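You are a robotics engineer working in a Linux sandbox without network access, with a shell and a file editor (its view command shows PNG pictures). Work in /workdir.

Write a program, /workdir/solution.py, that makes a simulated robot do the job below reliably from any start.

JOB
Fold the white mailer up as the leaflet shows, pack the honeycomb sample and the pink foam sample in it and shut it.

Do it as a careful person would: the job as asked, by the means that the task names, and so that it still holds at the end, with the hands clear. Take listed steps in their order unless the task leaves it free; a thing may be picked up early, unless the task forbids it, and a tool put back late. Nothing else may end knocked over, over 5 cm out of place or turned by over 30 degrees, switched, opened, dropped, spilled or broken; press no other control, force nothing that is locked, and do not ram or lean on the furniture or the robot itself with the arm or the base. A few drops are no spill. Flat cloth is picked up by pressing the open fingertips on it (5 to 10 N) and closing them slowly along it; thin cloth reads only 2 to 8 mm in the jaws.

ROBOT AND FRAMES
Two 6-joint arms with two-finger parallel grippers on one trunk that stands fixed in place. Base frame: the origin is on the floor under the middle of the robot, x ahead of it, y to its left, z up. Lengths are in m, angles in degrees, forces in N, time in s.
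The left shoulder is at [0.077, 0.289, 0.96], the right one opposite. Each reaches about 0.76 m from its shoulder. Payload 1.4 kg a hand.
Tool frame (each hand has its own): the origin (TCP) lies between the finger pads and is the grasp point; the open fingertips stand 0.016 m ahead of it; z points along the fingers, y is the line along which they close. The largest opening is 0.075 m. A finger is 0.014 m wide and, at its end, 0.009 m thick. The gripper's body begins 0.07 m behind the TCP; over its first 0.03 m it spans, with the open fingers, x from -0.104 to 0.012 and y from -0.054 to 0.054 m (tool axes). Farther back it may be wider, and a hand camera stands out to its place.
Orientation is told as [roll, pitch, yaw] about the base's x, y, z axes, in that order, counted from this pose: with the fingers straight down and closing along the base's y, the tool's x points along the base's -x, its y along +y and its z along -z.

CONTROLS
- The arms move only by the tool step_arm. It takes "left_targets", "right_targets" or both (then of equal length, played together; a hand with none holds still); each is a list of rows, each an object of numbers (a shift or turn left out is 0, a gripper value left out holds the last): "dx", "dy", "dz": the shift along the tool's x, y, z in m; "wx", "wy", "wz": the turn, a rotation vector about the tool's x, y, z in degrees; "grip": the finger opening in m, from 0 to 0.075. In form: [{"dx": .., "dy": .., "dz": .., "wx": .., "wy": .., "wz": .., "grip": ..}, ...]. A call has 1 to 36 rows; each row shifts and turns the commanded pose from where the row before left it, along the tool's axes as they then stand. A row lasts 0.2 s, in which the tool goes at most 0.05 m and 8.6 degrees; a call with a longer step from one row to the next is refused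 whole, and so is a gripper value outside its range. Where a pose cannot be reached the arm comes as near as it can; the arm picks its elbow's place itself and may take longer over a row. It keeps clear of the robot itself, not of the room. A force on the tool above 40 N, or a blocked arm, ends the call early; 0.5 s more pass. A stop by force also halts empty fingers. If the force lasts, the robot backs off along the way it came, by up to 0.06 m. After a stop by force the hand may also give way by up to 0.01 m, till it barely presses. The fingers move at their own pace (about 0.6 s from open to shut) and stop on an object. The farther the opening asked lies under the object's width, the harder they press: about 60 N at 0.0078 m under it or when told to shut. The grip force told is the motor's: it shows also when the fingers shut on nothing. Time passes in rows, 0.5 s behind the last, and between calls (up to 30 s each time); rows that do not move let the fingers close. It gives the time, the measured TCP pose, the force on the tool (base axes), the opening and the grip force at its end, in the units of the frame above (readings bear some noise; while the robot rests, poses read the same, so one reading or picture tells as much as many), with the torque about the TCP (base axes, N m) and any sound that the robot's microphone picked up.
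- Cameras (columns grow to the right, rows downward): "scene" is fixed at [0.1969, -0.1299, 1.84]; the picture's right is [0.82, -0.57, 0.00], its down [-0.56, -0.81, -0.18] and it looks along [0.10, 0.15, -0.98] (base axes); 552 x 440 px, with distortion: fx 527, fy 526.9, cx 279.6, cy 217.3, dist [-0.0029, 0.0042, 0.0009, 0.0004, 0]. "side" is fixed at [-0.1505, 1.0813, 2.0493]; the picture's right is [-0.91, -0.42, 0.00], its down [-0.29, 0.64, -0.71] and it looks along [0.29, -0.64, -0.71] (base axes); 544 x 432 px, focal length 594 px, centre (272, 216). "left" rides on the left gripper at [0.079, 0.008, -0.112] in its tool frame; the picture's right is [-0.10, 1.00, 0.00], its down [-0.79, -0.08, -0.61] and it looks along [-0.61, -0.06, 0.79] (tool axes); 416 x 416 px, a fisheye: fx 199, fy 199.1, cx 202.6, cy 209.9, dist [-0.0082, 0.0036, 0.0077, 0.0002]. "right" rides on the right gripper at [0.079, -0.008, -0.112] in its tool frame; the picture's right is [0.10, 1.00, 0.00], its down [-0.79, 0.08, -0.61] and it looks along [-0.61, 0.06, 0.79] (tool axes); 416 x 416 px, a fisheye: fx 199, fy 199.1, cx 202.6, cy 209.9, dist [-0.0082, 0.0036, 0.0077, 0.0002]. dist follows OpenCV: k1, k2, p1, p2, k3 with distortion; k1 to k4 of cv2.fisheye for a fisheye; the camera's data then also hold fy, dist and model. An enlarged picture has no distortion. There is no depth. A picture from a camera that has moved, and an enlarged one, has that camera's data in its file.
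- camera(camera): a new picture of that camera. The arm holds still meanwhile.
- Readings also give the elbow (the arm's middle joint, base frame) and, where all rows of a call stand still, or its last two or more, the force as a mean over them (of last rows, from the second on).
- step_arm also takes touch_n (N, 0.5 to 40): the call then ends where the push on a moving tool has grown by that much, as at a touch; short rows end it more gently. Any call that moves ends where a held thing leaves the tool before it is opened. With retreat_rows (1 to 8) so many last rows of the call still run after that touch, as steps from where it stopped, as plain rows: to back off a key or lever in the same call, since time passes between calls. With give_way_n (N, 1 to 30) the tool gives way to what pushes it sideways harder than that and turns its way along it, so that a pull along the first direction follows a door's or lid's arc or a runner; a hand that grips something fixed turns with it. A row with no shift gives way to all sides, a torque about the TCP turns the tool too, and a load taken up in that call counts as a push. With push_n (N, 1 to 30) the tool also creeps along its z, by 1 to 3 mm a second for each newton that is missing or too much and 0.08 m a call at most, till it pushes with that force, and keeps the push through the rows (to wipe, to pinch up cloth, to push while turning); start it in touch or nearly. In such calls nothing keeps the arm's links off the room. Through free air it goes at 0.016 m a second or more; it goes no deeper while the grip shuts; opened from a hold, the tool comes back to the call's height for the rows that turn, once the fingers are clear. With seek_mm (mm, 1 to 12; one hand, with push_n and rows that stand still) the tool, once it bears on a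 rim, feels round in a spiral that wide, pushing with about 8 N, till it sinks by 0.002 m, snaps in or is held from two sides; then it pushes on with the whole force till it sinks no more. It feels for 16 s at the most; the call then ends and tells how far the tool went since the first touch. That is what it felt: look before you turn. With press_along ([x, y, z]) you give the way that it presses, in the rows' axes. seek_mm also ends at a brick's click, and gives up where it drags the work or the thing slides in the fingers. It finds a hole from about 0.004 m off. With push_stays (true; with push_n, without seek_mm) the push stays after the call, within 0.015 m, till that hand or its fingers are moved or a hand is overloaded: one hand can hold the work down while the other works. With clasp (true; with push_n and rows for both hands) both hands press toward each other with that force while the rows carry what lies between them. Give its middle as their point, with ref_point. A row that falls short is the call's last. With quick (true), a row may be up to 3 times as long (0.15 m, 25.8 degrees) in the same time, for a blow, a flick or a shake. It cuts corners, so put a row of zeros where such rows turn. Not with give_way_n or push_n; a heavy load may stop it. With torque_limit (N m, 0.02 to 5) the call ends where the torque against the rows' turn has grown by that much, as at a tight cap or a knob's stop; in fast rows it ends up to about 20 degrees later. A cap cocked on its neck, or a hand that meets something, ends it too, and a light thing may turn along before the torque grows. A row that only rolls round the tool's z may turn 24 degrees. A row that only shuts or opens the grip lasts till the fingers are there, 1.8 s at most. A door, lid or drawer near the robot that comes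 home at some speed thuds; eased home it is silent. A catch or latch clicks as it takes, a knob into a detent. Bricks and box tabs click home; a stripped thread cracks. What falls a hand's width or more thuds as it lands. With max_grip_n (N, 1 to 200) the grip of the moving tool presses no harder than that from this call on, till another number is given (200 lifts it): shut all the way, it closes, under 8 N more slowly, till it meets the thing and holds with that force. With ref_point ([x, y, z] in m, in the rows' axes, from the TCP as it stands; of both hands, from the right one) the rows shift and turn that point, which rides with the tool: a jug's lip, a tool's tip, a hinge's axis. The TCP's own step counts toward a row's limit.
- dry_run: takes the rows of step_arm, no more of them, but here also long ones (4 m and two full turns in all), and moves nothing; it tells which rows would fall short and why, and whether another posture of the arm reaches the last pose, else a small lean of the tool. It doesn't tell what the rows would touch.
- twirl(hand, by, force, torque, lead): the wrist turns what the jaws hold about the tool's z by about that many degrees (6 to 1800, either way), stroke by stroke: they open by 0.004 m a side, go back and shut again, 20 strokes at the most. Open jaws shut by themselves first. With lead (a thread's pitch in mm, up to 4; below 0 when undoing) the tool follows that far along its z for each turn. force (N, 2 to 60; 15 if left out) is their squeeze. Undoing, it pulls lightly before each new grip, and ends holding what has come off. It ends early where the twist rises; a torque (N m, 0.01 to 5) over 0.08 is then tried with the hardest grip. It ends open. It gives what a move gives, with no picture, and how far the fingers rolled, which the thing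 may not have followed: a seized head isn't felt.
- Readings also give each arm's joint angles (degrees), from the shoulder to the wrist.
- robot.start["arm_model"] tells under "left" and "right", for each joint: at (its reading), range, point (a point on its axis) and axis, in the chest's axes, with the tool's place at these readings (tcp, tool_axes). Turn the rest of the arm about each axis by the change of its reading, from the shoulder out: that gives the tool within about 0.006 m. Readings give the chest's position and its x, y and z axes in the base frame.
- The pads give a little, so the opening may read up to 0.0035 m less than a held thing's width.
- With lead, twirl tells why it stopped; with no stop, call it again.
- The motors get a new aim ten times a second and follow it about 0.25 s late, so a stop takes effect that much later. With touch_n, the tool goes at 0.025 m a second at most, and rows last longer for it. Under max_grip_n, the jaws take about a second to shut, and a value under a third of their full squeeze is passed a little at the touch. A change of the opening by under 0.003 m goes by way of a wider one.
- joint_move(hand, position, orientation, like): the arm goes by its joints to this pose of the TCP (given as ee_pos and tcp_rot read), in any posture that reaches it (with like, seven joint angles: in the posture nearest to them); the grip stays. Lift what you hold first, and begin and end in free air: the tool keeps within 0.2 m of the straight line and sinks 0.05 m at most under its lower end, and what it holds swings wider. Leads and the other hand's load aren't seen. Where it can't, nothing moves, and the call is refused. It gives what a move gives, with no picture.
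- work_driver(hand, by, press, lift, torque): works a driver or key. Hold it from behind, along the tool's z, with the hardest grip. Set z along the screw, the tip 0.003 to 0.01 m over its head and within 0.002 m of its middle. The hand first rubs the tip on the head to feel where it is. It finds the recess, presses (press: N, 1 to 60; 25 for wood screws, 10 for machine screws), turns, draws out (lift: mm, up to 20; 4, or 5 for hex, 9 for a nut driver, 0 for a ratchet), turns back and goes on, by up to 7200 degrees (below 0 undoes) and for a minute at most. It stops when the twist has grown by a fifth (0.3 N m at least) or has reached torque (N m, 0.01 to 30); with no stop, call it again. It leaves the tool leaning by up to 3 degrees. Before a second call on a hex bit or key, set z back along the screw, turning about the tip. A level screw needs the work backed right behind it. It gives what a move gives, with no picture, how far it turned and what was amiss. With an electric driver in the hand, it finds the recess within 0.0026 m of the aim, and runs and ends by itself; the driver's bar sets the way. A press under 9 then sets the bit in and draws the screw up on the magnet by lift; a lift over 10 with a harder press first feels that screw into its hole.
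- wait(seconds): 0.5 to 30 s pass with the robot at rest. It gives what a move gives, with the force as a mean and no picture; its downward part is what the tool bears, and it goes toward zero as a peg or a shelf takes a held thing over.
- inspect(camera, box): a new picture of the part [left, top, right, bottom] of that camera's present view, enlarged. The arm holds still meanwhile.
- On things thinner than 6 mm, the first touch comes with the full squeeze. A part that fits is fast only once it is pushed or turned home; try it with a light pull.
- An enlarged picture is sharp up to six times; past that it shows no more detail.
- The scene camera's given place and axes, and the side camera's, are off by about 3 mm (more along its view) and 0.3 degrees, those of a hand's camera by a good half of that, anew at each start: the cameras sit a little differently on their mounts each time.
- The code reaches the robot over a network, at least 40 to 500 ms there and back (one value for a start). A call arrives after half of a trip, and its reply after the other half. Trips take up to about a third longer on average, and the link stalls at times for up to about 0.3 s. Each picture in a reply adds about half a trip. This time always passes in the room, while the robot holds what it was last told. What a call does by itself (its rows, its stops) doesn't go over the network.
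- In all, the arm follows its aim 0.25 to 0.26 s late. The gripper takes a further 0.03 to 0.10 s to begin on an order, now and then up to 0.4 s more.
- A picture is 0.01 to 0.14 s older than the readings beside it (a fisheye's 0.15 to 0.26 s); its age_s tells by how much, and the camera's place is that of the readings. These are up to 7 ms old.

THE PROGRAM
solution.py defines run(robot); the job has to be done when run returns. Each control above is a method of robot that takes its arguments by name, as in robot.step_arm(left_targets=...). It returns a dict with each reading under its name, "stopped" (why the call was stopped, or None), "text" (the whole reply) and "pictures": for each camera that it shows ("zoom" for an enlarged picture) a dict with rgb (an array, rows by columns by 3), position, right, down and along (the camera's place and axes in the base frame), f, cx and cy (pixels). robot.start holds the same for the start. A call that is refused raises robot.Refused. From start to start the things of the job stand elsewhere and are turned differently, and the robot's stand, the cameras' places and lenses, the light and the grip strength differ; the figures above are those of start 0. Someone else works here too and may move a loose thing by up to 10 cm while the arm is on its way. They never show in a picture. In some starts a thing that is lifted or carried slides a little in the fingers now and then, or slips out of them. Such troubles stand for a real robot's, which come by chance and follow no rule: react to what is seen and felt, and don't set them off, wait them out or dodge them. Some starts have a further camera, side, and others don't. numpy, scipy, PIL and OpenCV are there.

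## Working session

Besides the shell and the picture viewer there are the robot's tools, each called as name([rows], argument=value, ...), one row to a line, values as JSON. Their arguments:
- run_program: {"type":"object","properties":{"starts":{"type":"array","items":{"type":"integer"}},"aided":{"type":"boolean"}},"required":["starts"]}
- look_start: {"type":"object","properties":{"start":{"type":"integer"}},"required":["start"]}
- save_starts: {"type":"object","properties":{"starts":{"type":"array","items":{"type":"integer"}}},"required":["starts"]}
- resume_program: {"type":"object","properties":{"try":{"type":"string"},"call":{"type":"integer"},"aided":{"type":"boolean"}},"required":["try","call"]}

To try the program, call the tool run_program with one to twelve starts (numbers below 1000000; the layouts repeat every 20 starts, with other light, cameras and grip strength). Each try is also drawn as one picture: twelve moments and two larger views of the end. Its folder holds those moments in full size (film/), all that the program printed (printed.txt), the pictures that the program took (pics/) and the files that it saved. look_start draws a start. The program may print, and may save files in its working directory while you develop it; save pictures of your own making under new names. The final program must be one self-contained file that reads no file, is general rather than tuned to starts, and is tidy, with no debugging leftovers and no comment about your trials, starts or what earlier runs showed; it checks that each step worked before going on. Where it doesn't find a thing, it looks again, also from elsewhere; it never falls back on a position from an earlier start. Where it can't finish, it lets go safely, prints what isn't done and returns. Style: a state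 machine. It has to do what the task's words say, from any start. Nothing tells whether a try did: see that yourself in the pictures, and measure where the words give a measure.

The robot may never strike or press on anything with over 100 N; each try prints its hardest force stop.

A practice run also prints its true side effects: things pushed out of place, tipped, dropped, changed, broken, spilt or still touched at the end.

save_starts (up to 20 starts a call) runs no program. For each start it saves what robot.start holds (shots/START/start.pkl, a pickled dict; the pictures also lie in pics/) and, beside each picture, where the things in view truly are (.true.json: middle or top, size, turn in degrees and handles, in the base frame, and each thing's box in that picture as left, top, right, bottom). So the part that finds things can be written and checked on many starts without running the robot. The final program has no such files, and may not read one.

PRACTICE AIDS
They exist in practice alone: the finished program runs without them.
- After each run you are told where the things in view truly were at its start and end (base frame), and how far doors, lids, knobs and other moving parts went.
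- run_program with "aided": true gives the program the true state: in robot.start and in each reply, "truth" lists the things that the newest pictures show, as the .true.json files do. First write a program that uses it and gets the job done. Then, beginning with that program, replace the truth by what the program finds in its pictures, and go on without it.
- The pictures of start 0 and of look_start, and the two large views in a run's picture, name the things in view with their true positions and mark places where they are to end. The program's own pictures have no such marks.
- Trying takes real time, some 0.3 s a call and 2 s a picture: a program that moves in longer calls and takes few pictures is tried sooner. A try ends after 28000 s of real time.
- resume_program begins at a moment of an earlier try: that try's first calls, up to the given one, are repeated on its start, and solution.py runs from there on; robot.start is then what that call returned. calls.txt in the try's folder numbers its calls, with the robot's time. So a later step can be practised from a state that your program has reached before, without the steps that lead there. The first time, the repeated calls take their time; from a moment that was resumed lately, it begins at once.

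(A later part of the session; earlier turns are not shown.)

run_program(starts=[300,301,302,303,304,305,306,307,308,309])

```text
start 300: the program ran to its end; ended at 1296 s after 654 calls; force stops 0; side effects: none; picture: runs/087_start300/film.png
truly, at the start (base frame, m): white mailer middle [0.282, 0.13, 0.741], turned -78.0 degrees; honeycomb sample middle [0.476, -0.117, 0.749], turned -173.0 degrees; white mailer inside top [0.286, 0.131, 0.743], turned -78.0 degrees; pink foam sample middle [0.349, -0.199, 0.748], turned -133.0 degrees; white mailer front wall middle [0.203, 0.114, 0.741], turned to 0.0 degrees (shut 90.0, open 0.0); white mailer right front ear middle [0.228, -0.001, 0.741], turned to -0.0 degrees (shut 90.0, open 0.0); white mailer back wall middle [0.361, 0.147, 0.741], turned to -0.0 degrees (shut 90.0, open 0.0); white mailer right outer wall middle [0.308, 0.005, 0.741], turned to -0.0 degrees (shut 90.0, open 0.0); glue pot middle [0.546, -0.65, 1.009], turned 90.0 degrees; white mailer left front ear middle [0.18, 0.229, 0.741], turned to -0.0 degrees (shut 90.0, open 0.0); white mailer right wall top middle [0.314, -0.028, 0.741], turned to -0.0 degrees (shut 90.0, open 0.0); white mailer right back ear middle [0.383, 0.031, 0.741], turned to 0.0 degrees (shut 90.0, open 0.0); white mailer left outer wall middle [0.256, 0.255, 0.741], turned to -0.0 degrees (shut 90.0, open 0.0); white mailer left back ear middle [0.336, 0.261, 0.741], turned to 0.0 degrees (shut 90.0, open 0.0); white mailer right inner wall middle [0.321, -0.059, 0.741], turned to -0.0 degrees (shut 90.0, open 0.0); white mailer left wall top middle [0.249, 0.288, 0.741], turned to -0.0 degrees (shut 90.0, open 0.0)
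truly, at the end (base frame, m): white mailer middle [0.389, 0.118, 0.741], turned -84.0 degrees; honeycomb sample middle [0.395, 0.117, 0.752], turned -84.0 degrees; white mailer inside top [0.392, 0.119, 0.743], turned -84.0 degrees; pink foam sample middle [0.394, 0.123, 0.769], turned -84.0 degrees; white mailer right wall top middle [0.398, 0.023, 0.801], turned to 82.5 degrees (shut 90.0, open 0.0); white mailer left wall top middle [0.379, 0.213, 0.801], turned to 81.0 degrees (shut 90.0, open 0.0); white mailer right outer wall middle [0.398, 0.02, 0.771], turned to 89.6 degrees (shut 90.0, open 0.0); white mailer left outer wall middle [0.379, 0.216, 0.771], turned to 89.6 degrees (shut 90.0, open 0.0); white mailer right front ear middle [0.369, 0.021, 0.77], turned to 89.4 degrees (shut 90.0, open 0.0); white mailer right inner wall middle [0.398, 0.027, 0.773], turned to 96.7 degrees (shut 90.0, open 0.0); white mailer left inner wall middle [0.379, 0.209, 0.773], turned to 98.2 degrees (shut 90.0, open 0.0); white mailer left front ear middle [0.35, 0.21, 0.77], turned to 89.4 degrees (shut 90.0, open 0.0); white mailer right lid wing middle [0.399, 0.033, 0.777], turned to 94.0 degrees (shut 90.0, open 0.0); white mailer right back ear middle [0.427, 0.026, 0.769], turned to 89.5 degrees (shut 90.0, open 0.0); white mailer left back ear middle [0.407, 0.216, 0.769], turned to 89.5 degrees (shut 90.0, open 0.0); white mailer left lid wing middle [0.381, 0.203, 0.777], turned to 95.4 degrees (shut 90.0, open 0.0)
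truly, parts that move: white mailer front wall turns from 90 (shut) to 0 (open) degrees: 0 at the start, 0 to 145.9 on the way, 89.2 at the end; white mailer right front ear turns from 90 (shut) to 0 (open) degrees: -0 at the start, -22 to 142.9 on the way, 89.4 at the end; white mailer back wall turns from 90 (shut) to 0 (open) degrees: -0 at the start, -0 to 138.3 on the way, 90.8 at the end; white mailer right outer wall turns from 90 (shut) to 0 (open) degrees: -0 at the start, -0.1 to 90.4 on the way, 89.6 at the end; white mailer left front ear turns from 90 (shut) to 0 (open) degrees: -0 at the start, -22 to 144.7 on the way, 89.4 at the end; white mailer right wall top turns from 90 (shut) to 0 (open) degrees: -0 at the start, -0 to 99.3 on the way, 82.5 at the end; white mailer right back ear turns from 90 (shut) to 0 (open) degrees: 0 at the start, -5.4 to 143.8 on the way, 89.5 at the end; white mailer left outer wall turns from 90 (shut) to 0 (open) degrees: -0 at the start, -0 to 90.4 on the way, 89.6 at the end
The mailer is folded, packed and shut.

start 301: the program ran to its end; ended at 1489 s after 654 calls; force stops 0; side effects: none; picture: runs/087_start301/film.png
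truly, at the start (base frame, m): white mailer middle [0.375, 0.073, 0.741], turned -99.0 degrees; honeycomb sample middle [0.361, -0.284, 0.749], turned 16.0 degrees; white mailer inside top [0.379, 0.072, 0.743], turned -99.0 degrees; pink foam sample middle [0.5, -0.159, 0.748], turned -178.0 degrees; white mailer front wall middle [0.295, 0.086, 0.741], turned to 0.0 degrees (shut 90.0, open 0.0); white mailer left front ear middle [0.314, 0.201, 0.741], turned to -0.0 degrees (shut 90.0, open 0.0); white mailer left outer wall middle [0.395, 0.199, 0.741], turned to -0.0 degrees (shut 90.0, open 0.0); white mailer left wall top middle [0.4, 0.232, 0.741], turned to -0.0 degrees (shut 90.0, open 0.0); white mailer right front ear middle [0.278, -0.031, 0.741], turned to -0.0 degrees (shut 90.0, open 0.0); white mailer back wall middle [0.455, 0.06, 0.741], turned to -0.0 degrees (shut 90.0, open 0.0); white mailer left back ear middle [0.472, 0.177, 0.741], turned to 0.0 degrees (shut 90.0, open 0.0); white mailer left inner wall middle [0.405, 0.264, 0.741], turned to -0.0 degrees (shut 90.0, open 0.0); white mailer right outer wall middle [0.355, -0.053, 0.741], turned to -0.0 degrees (shut 90.0, open 0.0); white mailer right wall top middle [0.35, -0.086, 0.741], turned to -0.0 degrees (shut 90.0, open 0.0); white mailer right back ear middle [0.435, -0.055, 0.741], turned to 0.0 degrees (shut 90.0, open 0.0); white mailer lid middle [0.533, 0.048, 0.741], turned to -0.0 degrees (shut 90.0, open 0.0)
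truly, at the end (base frame, m): white mailer middle [0.387, 0.112, 0.741], turned -86.0 degrees; honeycomb sample middle [0.391, 0.112, 0.752], turned 95.0 degrees; white mailer inside top [0.391, 0.112, 0.743], turned -86.0 degrees; pink foam sample middle [0.391, 0.113, 0.769], turned -85.0 degrees; white mailer right wall top middle [0.394, 0.017, 0.801], turned to 82.3 degrees (shut 90.0, open 0.0); white mailer left wall top middle [0.38, 0.207, 0.801], turned to 81.5 degrees (shut 90.0, open 0.0); white mailer right outer wall middle [0.394, 0.014, 0.771], turned to 89.6 degrees (shut 90.0, open 0.0); white mailer right front ear middle [0.364, 0.015, 0.77], turned to 89.4 degrees (shut 90.0, open 0.0); white mailer right inner wall middle [0.393, 0.021, 0.773], turned to 96.9 degrees (shut 90.0, open 0.0); white mailer left outer wall middle [0.38, 0.21, 0.771], turned to 89.6 degrees (shut 90.0, open 0.0); white mailer right back ear middle [0.422, 0.019, 0.769], turned to 89.5 degrees (shut 90.0, open 0.0); white mailer right lid wing middle [0.394, 0.028, 0.777], turned to 96.4 degrees (shut 90.0, open 0.0); white mailer left front ear middle [0.351, 0.205, 0.77], turned to 89.4 degrees (shut 90.0, open 0.0); white mailer left inner wall middle [0.38, 0.203, 0.773], turned to 97.7 degrees (shut 90.0, open 0.0); white mailer left lid wing middle [0.382, 0.197, 0.777], turned to 94.0 degrees (shut 90.0, open 0.0); white mailer left back ear middle [0.408, 0.209, 0.769], turned to 89.5 degrees (shut 90.0, open 0.0)
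truly, parts that move: white mailer front wall turns from 90 (shut) to 0 (open) degrees: 0 at the start, 0 to 144.1 on the way, 89.1 at the end; white mailer left front ear turns from 90 (shut) to 0 (open) degrees: -0 at the start, -17.3 to 148.6 on the way, 89.4 at the end; white mailer left outer wall turns from 90 (shut) to 0 (open) degrees: -0 at the start, -0 to 90.4 on the way, 89.6 at the end; white mailer left wall top turns from 90 (shut) to 0 (open) degrees: -0 at the start, -0 to 99.3 on the way, 81.5 at the end; white mailer right front ear turns from 90 (shut) to 0 (open) degrees: -0 at the start, -17.3 to 147 on the way, 89.4 at the end; white mailer back wall turns from 90 (shut) to 0 (open) degrees: -0 at the start, -0 to 138.3 on the way, 90.9 at the end; white mailer left back ear turns from 90 (shut) to 0 (open) degrees: 0 at the start, -1.2 to 140 on the way, 89.5 at the end; white mailer left inner wall turns from 90 (shut) to 0 (open) degrees: -0 at the start, -0 to 111.1 on the way, 97.7 at the end
The mailer is folded, packed and shut.

start 302: the program ran to its end; ended at 1487 s after 652 calls; force stops 0; side effects: none; picture: runs/087_start302/film.png
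truly, at the start (base frame, m): white mailer middle [0.472, 0.02, 0.741], turned -71.0 degrees; honeycomb sample middle [0.426, -0.273, 0.749], turned -38.0 degrees; white mailer inside top [0.475, 0.022, 0.743], turned -71.0 degrees; pink foam sample middle [0.578, -0.295, 0.748], turned -157.0 degrees; white mailer right front ear middle [0.435, -0.117, 0.741], turned to -0.0 degrees (shut 90.0, open 0.0); white mailer right inner wall middle [0.536, -0.162, 0.741], turned to -0.0 degrees (shut 90.0, open 0.0); white mailer right wall top middle [0.525, -0.131, 0.741], turned to -0.0 degrees (shut 90.0, open 0.0); white mailer right outer wall middle [0.514, -0.1, 0.741], turned to -0.0 degrees (shut 90.0, open 0.0); white mailer left inner wall middle [0.408, 0.202, 0.741], turned to -0.0 degrees (shut 90.0, open 0.0); white mailer front wall middle [0.395, -0.006, 0.741], turned to 0.0 degrees (shut 90.0, open 0.0); white mailer left wall top middle [0.418, 0.172, 0.741], turned to -0.0 degrees (shut 90.0, open 0.0); white mailer right back ear middle [0.586, -0.064, 0.741], turned to 0.0 degrees (shut 90.0, open 0.0); white mailer left outer wall middle [0.429, 0.141, 0.741], turned to -0.0 degrees (shut 90.0, open 0.0); white mailer left front ear middle [0.358, 0.105, 0.741], turned to -0.0 degrees (shut 90.0, open 0.0); white mailer left back ear middle [0.508, 0.158, 0.741], turned to 0.0 degrees (shut 90.0, open 0.0); white mailer back wall middle [0.548, 0.047, 0.741], turned to -0.0 degrees (shut 90.0, open 0.0)
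truly, at the end (base frame, m): white mailer middle [0.386, 0.111, 0.741], turned -87.0 degrees; honeycomb sample middle [0.389, 0.111, 0.752], turned 94.0 degrees; white mailer inside top [0.39, 0.112, 0.743], turned -87.0 degrees; pink foam sample middle [0.389, 0.118, 0.769], turned -87.0 degrees; white mailer right wall top middle [0.391, 0.016, 0.801], turned to 82.2 degrees (shut 90.0, open 0.0); white mailer left wall top middle [0.38, 0.206, 0.801], turned to 81.0 degrees (shut 90.0, open 0.0); white mailer right outer wall middle [0.392, 0.013, 0.771], turned to 89.6 degrees (shut 90.0, open 0.0); white mailer left outer wall middle [0.38, 0.21, 0.771], turned to 89.6 degrees (shut 90.0, open 0.0); white mailer right front ear middle [0.362, 0.015, 0.77], turned to 89.4 degrees (shut 90.0, open 0.0); white mailer right inner wall middle [0.391, 0.02, 0.773], turned to 97.0 degrees (shut 90.0, open 0.0); white mailer left front ear middle [0.351, 0.205, 0.77], turned to 89.4 degrees (shut 90.0, open 0.0); white mailer left inner wall middle [0.38, 0.203, 0.773], turned to 98.2 degrees (shut 90.0, open 0.0); white mailer right lid wing middle [0.394, 0.027, 0.777], turned to 94.7 degrees (shut 90.0, open 0.0); white mailer right back ear middle [0.421, 0.018, 0.77], turned to 89.4 degrees (shut 90.0, open 0.0); white mailer left back ear middle [0.409, 0.208, 0.77], turned to 89.4 degrees (shut 90.0, open 0.0); white mailer left lid wing middle [0.384, 0.196, 0.777], turned to 95.6 degrees (shut 90.0, open 0.0)
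truly, parts that move: white mailer right front ear turns from 90 (shut) to 0 (open) degrees: -0 at the start, -11.6 to 143.4 on the way, 89.4 at the end; white mailer right inner wall turns from 90 (shut) to 0 (open) degrees: -0 at the start, -0 to 111.1 on the way, 97 at the end; white mailer right wall top turns from 90 (shut) to 0 (open) degrees: -0 at the start, -0 to 97.5 on the way, 82.2 at the end; white mailer right outer wall turns from 90 (shut) to 0 (open) degrees: -0 at the start, -0.1 to 90 on the way, 89.6 at the end; white mailer left inner wall turns from 90 (shut) to 0 (open) degrees: -0 at the start, -1.4 to 111.5 on the way, 98.2 at the end; white mailer front wall turns from 90 (shut) to 0 (open) degrees: 0 at the start, 0 to 141.9 on the way, 89.1 at the end; white mailer left wall top turns from 90 (shut) to 0 (open) degrees: -0 at the start, -0.2 to 97.9 on the way, 81 at the end; white mailer right back ear turns from 90 (shut) to 0 (open) degrees: 0 at the start, -5.5 to 139.4 on the way, 89.4 at the end
The mailer is folded, packed and shut.

start 303: the program ran to its end; ended at 1340 s after 630 calls; force stops 0; side effects: none; picture: runs/087_start303/film.png
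truly, at the start (base frame, m): white mailer middle [0.307, 0.084, 0.741], turned -82.0 degrees; honeycomb sample middle [0.266, -0.246, 0.749], turned 96.0 degrees; white mailer inside top [0.311, 0.084, 0.743], turned -82.0 degrees; pink foam sample middle [0.395, -0.238, 0.748], turned -124.0 degrees; white mailer back wall middle [0.388, 0.095, 0.741], turned to -0.0 degrees (shut 90.0, open 0.0); white mailer front wall middle [0.227, 0.072, 0.741], turned to 0.0 degrees (shut 90.0, open 0.0); white mailer left outer wall middle [0.289, 0.21, 0.741], turned to -0.0 degrees (shut 90.0, open 0.0); white mailer left back ear middle [0.369, 0.211, 0.741], turned to 0.0 degrees (shut 90.0, open 0.0); white mailer left front ear middle [0.212, 0.188, 0.741], turned to -0.0 degrees (shut 90.0, open 0.0); white mailer right inner wall middle [0.335, -0.107, 0.741], turned to -0.0 degrees (shut 90.0, open 0.0); white mailer left wall top middle [0.284, 0.243, 0.741], turned to -0.0 degrees (shut 90.0, open 0.0); white mailer right wall top middle [0.331, -0.076, 0.741], turned to -0.0 degrees (shut 90.0, open 0.0); white mailer lid middle [0.466, 0.107, 0.741], turned to -0.0 degrees (shut 90.0, open 0.0); white mailer right outer wall middle [0.326, -0.043, 0.741], turned to -0.0 degrees (shut 90.0, open 0.0); white mailer left inner wall middle [0.28, 0.274, 0.741], turned to -0.0 degrees (shut 90.0, open 0.0); white mailer right back ear middle [0.403, -0.021, 0.741], turned to 0.0 degrees (shut 90.0, open 0.0)
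truly, at the end (base frame, m): white mailer middle [0.389, 0.113, 0.741], turned -87.0 degrees; honeycomb sample middle [0.392, 0.116, 0.752], turned 94.0 degrees; white mailer inside top [0.393, 0.114, 0.743], turned -87.0 degrees; pink foam sample middle [0.395, 0.117, 0.769], turned -86.0 degrees; white mailer left wall top middle [0.383, 0.208, 0.801], turned to 81.6 degrees (shut 90.0, open 0.0); white mailer right wall top middle [0.395, 0.018, 0.801], turned to 80.9 degrees (shut 90.0, open 0.0); white mailer left outer wall middle [0.383, 0.212, 0.771], turned to 89.6 degrees (shut 90.0, open 0.0); white mailer right outer wall middle [0.395, 0.015, 0.771], turned to 89.6 degrees (shut 90.0, open 0.0); white mailer left front ear middle [0.354, 0.207, 0.77], turned to 89.4 degrees (shut 90.0, open 0.0); white mailer left inner wall middle [0.383, 0.205, 0.773], turned to 97.6 degrees (shut 90.0, open 0.0); white mailer left lid wing middle [0.385, 0.2, 0.777], turned to 90.7 degrees (shut 90.0, open 0.0); white mailer right front ear middle [0.365, 0.017, 0.77], turned to 89.4 degrees (shut 90.0, open 0.0); white mailer left back ear middle [0.412, 0.21, 0.769], turned to 89.5 degrees (shut 90.0, open 0.0); white mailer right inner wall middle [0.394, 0.022, 0.773], turned to 98.4 degrees (shut 90.0, open 0.0); white mailer right lid wing middle [0.396, 0.028, 0.777], turned to 94.1 degrees (shut 90.0, open 0.0); white mailer lid middle [0.39, 0.113, 0.798], turned to 91.9 degrees (shut 90.0, open 0.0)
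truly, parts that move: white mailer back wall turns from 90 (shut) to 0 (open) degrees: -0 at the start, -0 to 138.4 on the way, 90.6 at the end; white mailer front wall turns from 90 (shut) to 0 (open) degrees: 0 at the start, 0 to 146.3 on the way, 89.1 at the end; white mailer left outer wall turns from 90 (shut) to 0 (open) degrees: -0 at the start, -0 to 90.4 on the way, 89.6 at the end; white mailer left back ear turns from 90 (shut) to 0 (open) degrees: 0 at the start, -1.2 to 137.4 on the way, 89.5 at the end; white mailer left front ear turns from 90 (shut) to 0 (open) degrees: -0 at the start, -22.9 to 147.6 on the way, 89.4 at the end; white mailer right inner wall turns from 90 (shut) to 0 (open) degrees: -0 at the start, -0 to 111.4 on the way, 98.4 at the end; white mailer left wall top turns from 90 (shut) to 0 (open) degrees: -0 at the start, -0 to 99.6 on the way, 81.6 at the end; white mailer right wall top turns from 90 (shut) to 0 (open) degrees: -0 at the start, -0 to 98.2 on the way, 80.9 at the end
The mailer is folded, packed and shut.

start 304: the program ran to its end; ended at 1308 s after 646 calls; force stops 0; side effects: none; picture: runs/087_start304/film.png
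truly, at the start (base frame, m): white mailer middle [0.45, 0.091, 0.741], turned -93.0 degrees; honeycomb sample middle [0.439, -0.214, 0.749], turned 53.0 degrees; white mailer inside top [0.454, 0.091, 0.743], turned -93.0 degrees; pink foam sample middle [0.571, -0.188, 0.748], turned -37.0 degrees; white mailer right inner wall middle [0.44, -0.102, 0.741], turned to -0.0 degrees (shut 90.0, open 0.0); white mailer right wall top middle [0.442, -0.07, 0.741], turned to -0.0 degrees (shut 90.0, open 0.0); white mailer right front ear middle [0.365, -0.022, 0.741], turned to -0.0 degrees (shut 90.0, open 0.0); white mailer right outer wall middle [0.443, -0.037, 0.741], turned to -0.0 degrees (shut 90.0, open 0.0); white mailer right back ear middle [0.524, -0.03, 0.741], turned to 0.0 degrees (shut 90.0, open 0.0); white mailer left inner wall middle [0.46, 0.284, 0.741], turned to -0.0 degrees (shut 90.0, open 0.0); white mailer left front ear middle [0.377, 0.212, 0.741], turned to -0.0 degrees (shut 90.0, open 0.0); white mailer left wall top middle [0.458, 0.252, 0.741], turned to -0.0 degrees (shut 90.0, open 0.0); white mailer right lid wing middle [0.605, -0.026, 0.741], turned to 0.0 degrees (shut 90.0, open 0.0); white mailer front wall middle [0.369, 0.095, 0.741], turned to 0.0 degrees (shut 90.0, open 0.0); white mailer left outer wall middle [0.457, 0.219, 0.741], turned to -0.0 degrees (shut 90.0, open 0.0); white mailer back wall middle [0.531, 0.087, 0.741], turned to -0.0 degrees (shut 90.0, open 0.0)
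truly, at the end (base frame, m): white mailer middle [0.385, 0.111, 0.741], turned -87.0 degrees; honeycomb sample middle [0.388, 0.113, 0.752], turned 90.0 degrees; white mailer inside top [0.389, 0.111, 0.743], turned -87.0 degrees; pink foam sample middle [0.387, 0.113, 0.769], turned 95.0 degrees; white mailer right wall top middle [0.39, 0.016, 0.801], turned to 81.7 degrees (shut 90.0, open 0.0); white mailer left wall top middle [0.38, 0.206, 0.801], turned to 81.1 degrees (shut 90.0, open 0.0); white mailer right outer wall middle [0.39, 0.012, 0.771], turned to 89.6 degrees (shut 90.0, open 0.0); white mailer right front ear middle [0.361, 0.014, 0.77], turned to 89.4 degrees (shut 90.0, open 0.0); white mailer right inner wall middle [0.39, 0.02, 0.773], turned to 97.5 degrees (shut 90.0, open 0.0); white mailer left outer wall middle [0.379, 0.209, 0.771], turned to 89.6 degrees (shut 90.0, open 0.0); white mailer right lid wing middle [0.391, 0.026, 0.777], turned to 95.8 degrees (shut 90.0, open 0.0); white mailer right back ear middle [0.418, 0.017, 0.769], turned to 89.5 degrees (shut 90.0, open 0.0); white mailer left inner wall middle [0.38, 0.202, 0.773], turned to 98.1 degrees (shut 90.0, open 0.0); white mailer left front ear middle [0.35, 0.204, 0.77], turned to 89.4 degrees (shut 90.0, open 0.0); white mailer left lid wing middle [0.381, 0.198, 0.777], turned to 89.5 degrees (shut 90.0, open 0.0); white mailer left back ear middle [0.408, 0.207, 0.769], turned to 89.5 degrees (shut 90.0, open 0.0)
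truly, parts that move: white mailer right inner wall turns from 90 (shut) to 0 (open) degrees: -0 at the start, -0 to 110.5 on the way, 97.5 at the end; white mailer right wall top turns from 90 (shut) to 0 (open) degrees: -0 at the start, -0 to 99 on the way, 81.7 at the end; white mailer right front ear turns from 90 (shut) to 0 (open) degrees: -0 at the start, -15.6 to 146.8 on the way, 89.4 at the end; white mailer right outer wall turns from 90 (shut) to 0 (open) degrees: -0 at the start, -0.1 to 90.4 on the way, 89.6 at the end; white mailer right back ear turns from 90 (shut) to 0 (open) degrees: 0 at the start, -5.5 to 141.6 on the way, 89.5 at the end; white mailer left inner wall turns from 90 (shut) to 0 (open) degrees: -0 at the start, -0 to 111.4 on the way, 98.1 at the end; white mailer left front ear turns from 90 (shut) to 0 (open) degrees: -0 at the start, -15.6 to 140.8 on the way, 89.4 at the end; white mailer left wall top turns from 90 (shut) to 0 (open) degrees: -0 at the start, -0 to 97.6 on the way, 81.1 at the end
The mailer is folded, packed and shut.

start 305: the program ran to its end; ended at 1322 s after 657 calls; force stops 0; side effects: none; picture: runs/087_start305/film.png
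truly, at the start (base frame, m): white mailer middle [0.246, 0.066, 0.741], turned -101.0 degrees; honeycomb sample middle [0.328, -0.19, 0.749], turned 29.0 degrees; white mailer inside top [0.25, 0.065, 0.743], turned -101.0 degrees; pink foam sample middle [0.491, -0.204, 0.748], turned 88.0 degrees; white mailer back wall middle [0.326, 0.051, 0.741], turned to -0.0 degrees (shut 90.0, open 0.0); white mailer left back ear middle [0.346, 0.167, 0.741], turned to 0.0 degrees (shut 90.0, open 0.0); white mailer left outer wall middle [0.269, 0.192, 0.741], turned to -0.0 degrees (shut 90.0, open 0.0); white mailer right lid wing middle [0.384, -0.07, 0.741], turned to 0.0 degrees (shut 90.0, open 0.0); white mailer left lid wing middle [0.424, 0.143, 0.741], turned to 0.0 degrees (shut 90.0, open 0.0); white mailer lid middle [0.404, 0.036, 0.741], turned to -0.0 degrees (shut 90.0, open 0.0); white mailer right back ear middle [0.303, -0.064, 0.741], turned to 0.0 degrees (shut 90.0, open 0.0); white mailer left wall top middle [0.275, 0.224, 0.741], turned to -0.0 degrees (shut 90.0, open 0.0); white mailer left inner wall middle [0.281, 0.255, 0.741], turned to -0.0 degrees (shut 90.0, open 0.0); white mailer right inner wall middle [0.211, -0.124, 0.741], turned to -0.0 degrees (shut 90.0, open 0.0); white mailer front wall middle [0.166, 0.081, 0.741], turned to 0.0 degrees (shut 90.0, open 0.0); white mailer left front ear middle [0.189, 0.196, 0.741], turned to -0.0 degrees (shut 90.0, open 0.0)
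truly, at the end (base frame, m): white mailer middle [0.384, 0.113, 0.741], turned -89.0 degrees; honeycomb sample middle [0.395, 0.117, 0.752], turned 91.0 degrees; white mailer inside top [0.388, 0.113, 0.743], turned -89.0 degrees; pink foam sample middle [0.391, 0.121, 0.769], turned 91.0 degrees; white mailer right wall top middle [0.386, 0.018, 0.801], turned to 81.7 degrees (shut 90.0, open 0.0); white mailer left wall top middle [0.382, 0.209, 0.801], turned to 81.4 degrees (shut 90.0, open 0.0); white mailer right outer wall middle [0.386, 0.015, 0.771], turned to 89.6 degrees (shut 90.0, open 0.0); white mailer left outer wall middle [0.382, 0.212, 0.771], turned to 89.6 degrees (shut 90.0, open 0.0); white mailer right inner wall middle [0.385, 0.022, 0.773], turned to 97.5 degrees (shut 90.0, open 0.0); white mailer left front ear middle [0.353, 0.208, 0.77], turned to 89.4 degrees (shut 90.0, open 0.0); white mailer left inner wall middle [0.382, 0.205, 0.773], turned to 97.9 degrees (shut 90.0, open 0.0); white mailer right lid wing middle [0.387, 0.028, 0.777], turned to 95.0 degrees (shut 90.0, open 0.0); white mailer right back ear middle [0.414, 0.019, 0.769], turned to 89.5 degrees (shut 90.0, open 0.0); white mailer left lid wing middle [0.384, 0.2, 0.777], turned to 92.0 degrees (shut 90.0, open 0.0); white mailer left back ear middle [0.411, 0.209, 0.769], turned to 89.5 degrees (shut 90.0, open 0.0); white mailer lid middle [0.385, 0.113, 0.798], turned to 91.9 degrees (shut 90.0, open 0.0)
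truly, parts that move: white mailer back wall turns from 90 (shut) to 0 (open) degrees: -0 at the start, -0 to 138.3 on the way, 90.7 at the end; white mailer left back ear turns from 90 (shut) to 0 (open) degrees: 0 at the start, -1.1 to 143.8 on the way, 89.5 at the end; white mailer left outer wall turns from 90 (shut) to 0 (open) degrees: -0 at the start, -0.1 to 90.4 on the way, 89.6 at the end; white mailer right lid wing turns from 90 (shut) to 0 (open) degrees: 0 at the start, -11.9 to 159 on the way, 95 at the end; white mailer left lid wing turns from 90 (shut) to 0 (open) degrees: 0 at the start, -0.8 to 160.8 on the way, 92 at the end; white mailer lid turns from 90 (shut) to 0 (open) degrees: -0 at the start, -3.7 to 91.9 on the way, 91.9 at the end; white mailer right back ear turns from 90 (shut) to 0 (open) degrees: 0 at the start, -5.4 to 141.6 on the way, 89.5 at the end; white mailer left wall top turns from 90 (shut) to 0 (open) degrees: -0 at the start, -0 to 99.4 on the way, 81.4 at the end
The mailer is folded, packed and shut.

start 306: the program ran to its end; ended at 1305 s after 624 calls; force stops 0; side effects: none; picture: runs/087_start306/film.png
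truly, at the start (base frame, m): white mailer middle [0.373, 0.12, 0.741], turned -64.0 degrees; honeycomb sample middle [0.34, -0.236, 0.749], turned -135.0 degrees; white mailer inside top [0.376, 0.122, 0.743], turned -64.0 degrees; pink foam sample middle [0.511, -0.168, 0.748], turned -63.0 degrees; white mailer left outer wall middle [0.317, 0.236, 0.741], turned to -0.0 degrees (shut 90.0, open 0.0); white mailer back wall middle [0.446, 0.155, 0.741], turned to -0.0 degrees (shut 90.0, open 0.0); white mailer front wall middle [0.3, 0.085, 0.741], turned to 0.0 degrees (shut 90.0, open 0.0); white mailer left back ear middle [0.394, 0.26, 0.741], turned to 0.0 degrees (shut 90.0, open 0.0); white mailer left front ear middle [0.25, 0.192, 0.741], turned to -0.0 degrees (shut 90.0, open 0.0); white mailer left wall top middle [0.303, 0.265, 0.741], turned to -0.0 degrees (shut 90.0, open 0.0); white mailer left inner wall middle [0.289, 0.294, 0.741], turned to -0.0 degrees (shut 90.0, open 0.0); white mailer lid middle [0.517, 0.189, 0.741], turned to -0.0 degrees (shut 90.0, open 0.0); white mailer left lid wing middle [0.471, 0.287, 0.741], turned to 0.0 degrees (shut 90.0, open 0.0); white mailer right outer wall middle [0.428, 0.005, 0.741], turned to -0.0 degrees (shut 90.0, open 0.0); white mailer right back ear middle [0.495, 0.048, 0.741], turned to 0.0 degrees (shut 90.0, open 0.0); white mailer right front ear middle [0.351, -0.02, 0.741], turned to -0.0 degrees (shut 90.0, open 0.0)
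truly, at the end (base frame, m): white mailer middle [0.383, 0.111, 0.741], turned -86.0 degrees; white mailer inside top [0.387, 0.111, 0.743], turned -86.0 degrees; pink foam sample middle [0.388, 0.117, 0.769], turned -86.0 degrees; white mailer right wall top middle [0.39, 0.016, 0.801], turned to 80.9 degrees (shut 90.0, open 0.0); white mailer left wall top middle [0.376, 0.206, 0.801], turned to 83.3 degrees (shut 90.0, open 0.0); white mailer right outer wall middle [0.391, 0.012, 0.771], turned to 89.6 degrees (shut 90.0, open 0.0); white mailer right front ear middle [0.361, 0.014, 0.77], turned to 89.4 degrees (shut 90.0, open 0.0); white mailer right inner wall middle [0.39, 0.019, 0.773], turned to 98.3 degrees (shut 90.0, open 0.0); white mailer left outer wall middle [0.376, 0.209, 0.771], turned to 89.6 degrees (shut 90.0, open 0.0); white mailer right lid wing middle [0.392, 0.025, 0.777], turned to 92.5 degrees (shut 90.0, open 0.0); white mailer right back ear middle [0.419, 0.018, 0.769], turned to 89.5 degrees (shut 90.0, open 0.0); white mailer left front ear middle [0.347, 0.203, 0.77], turned to 89.4 degrees (shut 90.0, open 0.0); white mailer left inner wall middle [0.377, 0.202, 0.773], turned to 96.0 degrees (shut 90.0, open 0.0); white mailer left lid wing middle [0.379, 0.196, 0.777], turned to 93.3 degrees (shut 90.0, open 0.0); white mailer left back ear middle [0.405, 0.208, 0.769], turned to 89.4 degrees (shut 90.0, open 0.0); white mailer lid middle [0.385, 0.111, 0.798], turned to 92.3 degrees (shut 90.0, open 0.0)
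truly, parts that move: white mailer left outer wall turns from 90 (shut) to 0 (open) degrees: -0 at the start, -0 to 90.3 on the way, 89.6 at the end; white mailer back wall turns from 90 (shut) to 0 (open) degrees: -0 at the start, -0 to 138.2 on the way, 90.4 at the end; white mailer front wall turns from 90 (shut) to 0 (open) degrees: 0 at the start, 0 to 142.9 on the way, 89.2 at the end; white mailer left back ear turns from 90 (shut) to 0 (open) degrees: 0 at the start, -1.2 to 143.2 on the way, 89.4 at the end; white mailer left front ear turns from 90 (shut) to 0 (open) degrees: -0 at the start, -13.7 to 145.7 on the way, 89.4 at the end; white mailer left wall top turns from 90 (shut) to 0 (open) degrees: -0 at the start, -0 to 99.2 on the way, 83.3 at the end; white mailer left inner wall turns from 90 (shut) to 0 (open) degrees: -0 at the start, -0 to 110.6 on the way, 96 at the end; white mailer lid turns from 90 (shut) to 0 (open) degrees: -0 at the start, -3.1 to 92.3 on the way, 92.3 at the end
The mailer is folded, packed and shut.

start 307: the program ran to its end; ended at 1387 s after 632 calls; force stops 0; side effects: none; picture: runs/087_start307/film.png
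truly, at the start (base frame, m): white mailer middle [0.259, 0.119, 0.741], turned -90.0 degrees; honeycomb sample middle [0.289, -0.193, 0.749], turned -43.0 degrees; white mailer inside top [0.263, 0.119, 0.743], turned -90.0 degrees; pink foam sample middle [0.453, -0.149, 0.748], turned 153.0 degrees; white mailer right inner wall middle [0.259, -0.074, 0.741], turned to -0.0 degrees (shut 90.0, open 0.0); white mailer right wall top middle [0.259, -0.042, 0.741], turned to -0.0 degrees (shut 90.0, open 0.0); white mailer right back ear middle [0.339, 0.002, 0.741], turned to 0.0 degrees (shut 90.0, open 0.0); white mailer back wall middle [0.34, 0.119, 0.741], turned to -0.0 degrees (shut 90.0, open 0.0); white mailer right outer wall middle [0.259, -0.009, 0.741], turned to -0.0 degrees (shut 90.0, open 0.0); white mailer right lid wing middle [0.42, 0.011, 0.741], turned to 0.0 degrees (shut 90.0, open 0.0); white mailer left back ear middle [0.338, 0.237, 0.741], turned to 0.0 degrees (shut 90.0, open 0.0); white mailer left outer wall middle [0.259, 0.247, 0.741], turned to -0.0 degrees (shut 90.0, open 0.0); white mailer lid middle [0.419, 0.119, 0.741], turned to -0.0 degrees (shut 90.0, open 0.0); white mailer front wall middle [0.178, 0.119, 0.741], turned to 0.0 degrees (shut 90.0, open 0.0); white mailer left wall top middle [0.259, 0.28, 0.741], turned to -0.0 degrees (shut 90.0, open 0.0); white mailer left lid wing middle [0.42, 0.228, 0.741], turned to 0.0 degrees (shut 90.0, open 0.0)
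truly, at the end (base frame, m): white mailer middle [0.375, 0.12, 0.741], turned -86.0 degrees; honeycomb sample middle [0.38, 0.125, 0.752], turned 95.0 degrees; white mailer inside top [0.379, 0.12, 0.743], turned -86.0 degrees; pink foam sample middle [0.378, 0.127, 0.769], turned -85.0 degrees; white mailer left wall top middle [0.368, 0.215, 0.801], turned to 81.5 degrees (shut 90.0, open 0.0); white mailer right wall top middle [0.383, 0.025, 0.801], turned to 82.4 degrees (shut 90.0, open 0.0); white mailer right outer wall middle [0.383, 0.021, 0.771], turned to 89.6 degrees (shut 90.0, open 0.0); white mailer left outer wall middle [0.368, 0.218, 0.771], turned to 89.6 degrees (shut 90.0, open 0.0); white mailer right inner wall middle [0.382, 0.028, 0.773], turned to 96.9 degrees (shut 90.0, open 0.0); white mailer left inner wall middle [0.368, 0.211, 0.773], turned to 97.7 degrees (shut 90.0, open 0.0); white mailer left front ear middle [0.339, 0.212, 0.77], turned to 89.4 degrees (shut 90.0, open 0.0); white mailer left back ear middle [0.396, 0.217, 0.769], turned to 89.5 degrees (shut 90.0, open 0.0); white mailer left lid wing middle [0.37, 0.205, 0.777], turned to 95.2 degrees (shut 90.0, open 0.0); white mailer right back ear middle [0.411, 0.027, 0.769], turned to 89.5 degrees (shut 90.0, open 0.0); white mailer right lid wing middle [0.383, 0.035, 0.777], turned to 96.2 degrees (shut 90.0, open 0.0); white mailer lid middle [0.376, 0.12, 0.798], turned to 92.0 degrees (shut 90.0, open 0.0)
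truly, parts that move: white mailer right inner wall turns from 90 (shut) to 0 (open) degrees: -0 at the start, -0 to 111.4 on the way, 96.9 at the end; white mailer right wall top turns from 90 (shut) to 0 (open) degrees: -0 at the start, -0 to 99.4 on the way, 82.4 at the end; white mailer right back ear turns from 90 (shut) to 0 (open) degrees: 0 at the start, -5.2 to 141.5 on the way, 89.5 at the end; white mailer back wall turns from 90 (shut) to 0 (open) degrees: -0 at the start, -0 to 138.1 on the way, 90.6 at the end; white mailer right outer wall turns from 90 (shut) to 0 (open) degrees: -0 at the start, -0.1 to 90.4 on the way, 89.6 at the end; white mailer right lid wing turns from 90 (shut) to 0 (open) degrees: 0 at the start, -6.3 to 161.1 on the way, 96.2 at the end; white mailer left back ear turns from 90 (shut) to 0 (open) degrees: 0 at the start, -1.1 to 143.2 on the way, 89.5 at the end; white mailer left outer wall turns from 90 (shut) to 0 (open) degrees: -0 at the start, -0 to 90.4 on the way, 89.6 at the end
The mailer is folded, packed and shut.

start 308: the program ran to its end; ended at 1348 s after 603 calls; force stops 0; side effects: none; picture: runs/087_start308/film.png
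truly, at the start (base frame, m): white mailer middle [0.336, 0.141, 0.741], turned -88.0 degrees; honeycomb sample middle [0.268, -0.161, 0.749], turned -103.0 degrees; white mailer inside top [0.34, 0.141, 0.743], turned -88.0 degrees; pink foam sample middle [0.372, -0.289, 0.748], turned 164.0 degrees; white mailer front wall middle [0.256, 0.138, 0.741], turned to 0.0 degrees (shut 90.0, open 0.0); white mailer right outer wall middle [0.34, 0.013, 0.741], turned to -0.0 degrees (shut 90.0, open 0.0); white mailer right front ear middle [0.261, 0.021, 0.741], turned to -0.0 degrees (shut 90.0, open 0.0); white mailer right wall top middle [0.342, -0.02, 0.741], turned to -0.0 degrees (shut 90.0, open 0.0); white mailer back wall middle [0.417, 0.143, 0.741], turned to -0.0 degrees (shut 90.0, open 0.0); white mailer right back ear middle [0.42, 0.026, 0.741], turned to 0.0 degrees (shut 90.0, open 0.0); white mailer right inner wall middle [0.343, -0.052, 0.741], turned to -0.0 degrees (shut 90.0, open 0.0); white mailer left front ear middle [0.253, 0.255, 0.741], turned to -0.0 degrees (shut 90.0, open 0.0); white mailer left outer wall middle [0.332, 0.269, 0.741], turned to -0.0 degrees (shut 90.0, open 0.0); white mailer lid middle [0.497, 0.146, 0.741], turned to -0.0 degrees (shut 90.0, open 0.0); white mailer right lid wing middle [0.5, 0.037, 0.741], turned to 0.0 degrees (shut 90.0, open 0.0); white mailer left back ear middle [0.412, 0.261, 0.741], turned to 0.0 degrees (shut 90.0, open 0.0)
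truly, at the end (base frame, m): white mailer middle [0.375, 0.114, 0.741], turned -85.0 degrees; honeycomb sample middle [0.38, 0.115, 0.752], turned -84.0 degrees; white mailer inside top [0.379, 0.114, 0.743], turned -85.0 degrees; pink foam sample middle [0.377, 0.115, 0.769], turned -84.0 degrees; white mailer left wall top middle [0.367, 0.209, 0.801], turned to 81.1 degrees (shut 90.0, open 0.0); white mailer right wall top middle [0.382, 0.019, 0.801], turned to 81.9 degrees (shut 90.0, open 0.0); white mailer left outer wall middle [0.367, 0.212, 0.771], turned to 89.6 degrees (shut 90.0, open 0.0); white mailer right outer wall middle [0.382, 0.015, 0.771], turned to 89.6 degrees (shut 90.0, open 0.0); white mailer right front ear middle [0.353, 0.017, 0.77], turned to 89.4 degrees (shut 90.0, open 0.0); white mailer left inner wall middle [0.367, 0.205, 0.773], turned to 98.1 degrees (shut 90.0, open 0.0); white mailer right inner wall middle [0.382, 0.023, 0.773], turned to 97.3 degrees (shut 90.0, open 0.0); white mailer left front ear middle [0.338, 0.206, 0.77], turned to 89.4 degrees (shut 90.0, open 0.0); white mailer left back ear middle [0.395, 0.211, 0.769], turned to 89.5 degrees (shut 90.0, open 0.0); white mailer left lid wing middle [0.369, 0.199, 0.777], turned to 94.6 degrees (shut 90.0, open 0.0); white mailer right lid wing middle [0.383, 0.028, 0.777], turned to 93.9 degrees (shut 90.0, open 0.0); white mailer right back ear middle [0.41, 0.021, 0.769], turned to 89.5 degrees (shut 90.0, open 0.0)
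truly, parts that move: white mailer front wall turns from 90 (shut) to 0 (open) degrees: 0 at the start, 0 to 143.9 on the way, 89.1 at the end; white mailer right outer wall turns from 90 (shut) to 0 (open) degrees: -0 at the start, -0.1 to 90.4 on the way, 89.6 at the end; white mailer right front ear turns from 90 (shut) to 0 (open) degrees: -0 at the start, -16.7 to 143.3 on the way, 89.4 at the end; white mailer right wall top turns from 90 (shut) to 0 (open) degrees: -0 at the start, -0 to 99.2 on the way, 81.9 at the end; white mailer back wall turns from 90 (shut) to 0 (open) degrees: -0 at the start, -0 to 138.1 on the way, 91.1 at the end; white mailer right back ear turns from 90 (shut) to 0 (open) degrees: 0 at the start, -5.1 to 137.2 on the way, 89.5 at the end; white mailer right inner wall turns from 90 (shut) to 0 (open) degrees: -0 at the start, -0 to 110.8 on the way, 97.3 at the end; white mailer left front ear turns from 90 (shut) to 0 (open) degrees: -0 at the start, -16.7 to 142.8 on the way, 89.4 at the end
The mailer is folded, packed and shut.

start 309: the program ran to its end; ended at 1344 s after 664 calls; force stops 0; side effects: none; picture: runs/087_start309/film.png
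truly, at the start (base frame, m): white mailer middle [0.285, 0.219, 0.741], turned -82.0 degrees; honeycomb sample middle [0.294, -0.116, 0.749], turned 53.0 degrees; white mailer inside top [0.289, 0.219, 0.743], turned -82.0 degrees; pink foam sample middle [0.484, 0.035, 0.748], turned 161.0 degrees; glue pot middle [0.546, -0.5, 1.009], turned 90.0 degrees; rubber stamp middle [0.496, -0.68, 1.003], turned -90.0 degrees; white mailer back wall middle [0.365, 0.231, 0.741], turned to -0.0 degrees (shut 90.0, open 0.0); white mailer front wall middle [0.205, 0.207, 0.741], turned to 0.0 degrees (shut 90.0, open 0.0); white mailer left back ear middle [0.346, 0.346, 0.741], turned to 0.0 degrees (shut 90.0, open 0.0); white mailer left outer wall middle [0.266, 0.345, 0.741], turned to -0.0 degrees (shut 90.0, open 0.0); white mailer lid middle [0.444, 0.242, 0.741], turned to -0.0 degrees (shut 90.0, open 0.0); white mailer right back ear middle [0.381, 0.114, 0.741], turned to 0.0 degrees (shut 90.0, open 0.0); white mailer right outer wall middle [0.304, 0.092, 0.741], turned to -0.0 degrees (shut 90.0, open 0.0); white mailer left wall top middle [0.261, 0.378, 0.741], turned to -0.0 degrees (shut 90.0, open 0.0); white mailer left front ear middle [0.189, 0.323, 0.741], turned to -0.0 degrees (shut 90.0, open 0.0); white mailer left lid wing middle [0.428, 0.349, 0.741], turned to 0.0 degrees (shut 90.0, open 0.0)
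truly, at the end (base frame, m): white mailer middle [0.387, 0.162, 0.741], turned -85.0 degrees; honeycomb sample middle [0.4, 0.166, 0.752], turned 96.0 degrees; white mailer inside top [0.391, 0.163, 0.743], turned -85.0 degrees; pink foam sample middle [0.398, 0.171, 0.769], turned -83.0 degrees; white mailer left wall top middle [0.378, 0.257, 0.801], turned to 81.9 degrees (shut 90.0, open 0.0); white mailer right wall top middle [0.395, 0.068, 0.801], turned to 81.1 degrees (shut 90.0, open 0.0); white mailer left outer wall middle [0.378, 0.26, 0.771], turned to 89.6 degrees (shut 90.0, open 0.0); white mailer right outer wall middle [0.396, 0.064, 0.771], turned to 89.6 degrees (shut 90.0, open 0.0); white mailer left inner wall middle [0.378, 0.253, 0.773], turned to 97.4 degrees (shut 90.0, open 0.0); white mailer left front ear middle [0.349, 0.254, 0.77], turned to 89.4 degrees (shut 90.0, open 0.0); white mailer left back ear middle [0.406, 0.26, 0.769], turned to 89.5 degrees (shut 90.0, open 0.0); white mailer left lid wing middle [0.38, 0.247, 0.777], turned to 95.5 degrees (shut 90.0, open 0.0); white mailer right front ear middle [0.366, 0.065, 0.77], turned to 89.4 degrees (shut 90.0, open 0.0); white mailer right inner wall middle [0.395, 0.071, 0.773], turned to 98.1 degrees (shut 90.0, open 0.0); white mailer right lid wing middle [0.396, 0.078, 0.777], turned to 94.8 degrees (shut 90.0, open 0.0); white mailer right back ear middle [0.424, 0.07, 0.769], turned to 89.5 degrees (shut 90.0, open 0.0)
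truly, parts that move: white mailer back wall turns from 90 (shut) to 0 (open) degrees: -0 at the start, -0 to 137.9 on the way, 90.8 at the end; white mailer front wall turns from 90 (shut) to 0 (open) degrees: 0 at the start, 0 to 146.3 on the way, 89.2 at the end; white mailer left back ear turns from 90 (shut) to 0 (open) degrees: 0 at the start, -1.3 to 140.8 on the way, 89.5 at the end; white mailer left outer wall turns from 90 (shut) to 0 (open) degrees: -0 at the start, -0 to 90.2 on the way, 89.6 at the end; white mailer lid turns from 90 (shut) to 0 (open) degrees: -0 at the start, -2.4 to 91.9 on the way, 91.9 at the end; white mailer right back ear turns from 90 (shut) to 0 (open) degrees: 0 at the start, -4.9 to 138.5 on the way, 89.5 at the end; white mailer right outer wall turns from 90 (shut) to 0 (open) degrees: -0 at the start, -0.1 to 90 on the way, 89.6 at the end; white mailer left wall top turns from 90 (shut) to 0 (open) degrees: -0 at the start, -0 to 99.3 on the way, 81.9 at the end
The mailer is folded, packed and shut.
```

```bash
cd /workdir && python endsheet.py 087 && cat endsheet.py
```

```text
import sys,glob,cv2,numpy as np
T=[]
for r in sorted(glob.glob(f'runs/{sys.argv[1]}_start*')):
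    Z=sorted(glob.glob(r+'/pics/*zoom*.png'),key=lambda f:int(f.split('/')[-1].split('_')[0]))
    for z in (Z[-2],Z[-1]) if len(sys.argv)<3 else (Z[int(sys.argv[2])],Z[-1]):
        im=cv2.imread(z); h,w=im.shape[:2]; s=min(h,w)*0.36; im=im[int(h/2-s):int(h/2+s),int(w/2-s):int(w/2+s)]
        im=cv2.resize(im,(260,260),interpolation=cv2.INTER_AREA); cv2.putText(im,r.split('start')[1],(5,22),0,.7,(0,255,255),2); T.append(im)
while len(T)%6: T.append(T[0]*0)
cv2.imwrite('v/a.png',np.vstack([np.hstack(T[i:i+6]) for i in range(0,len(T),6)]))
```

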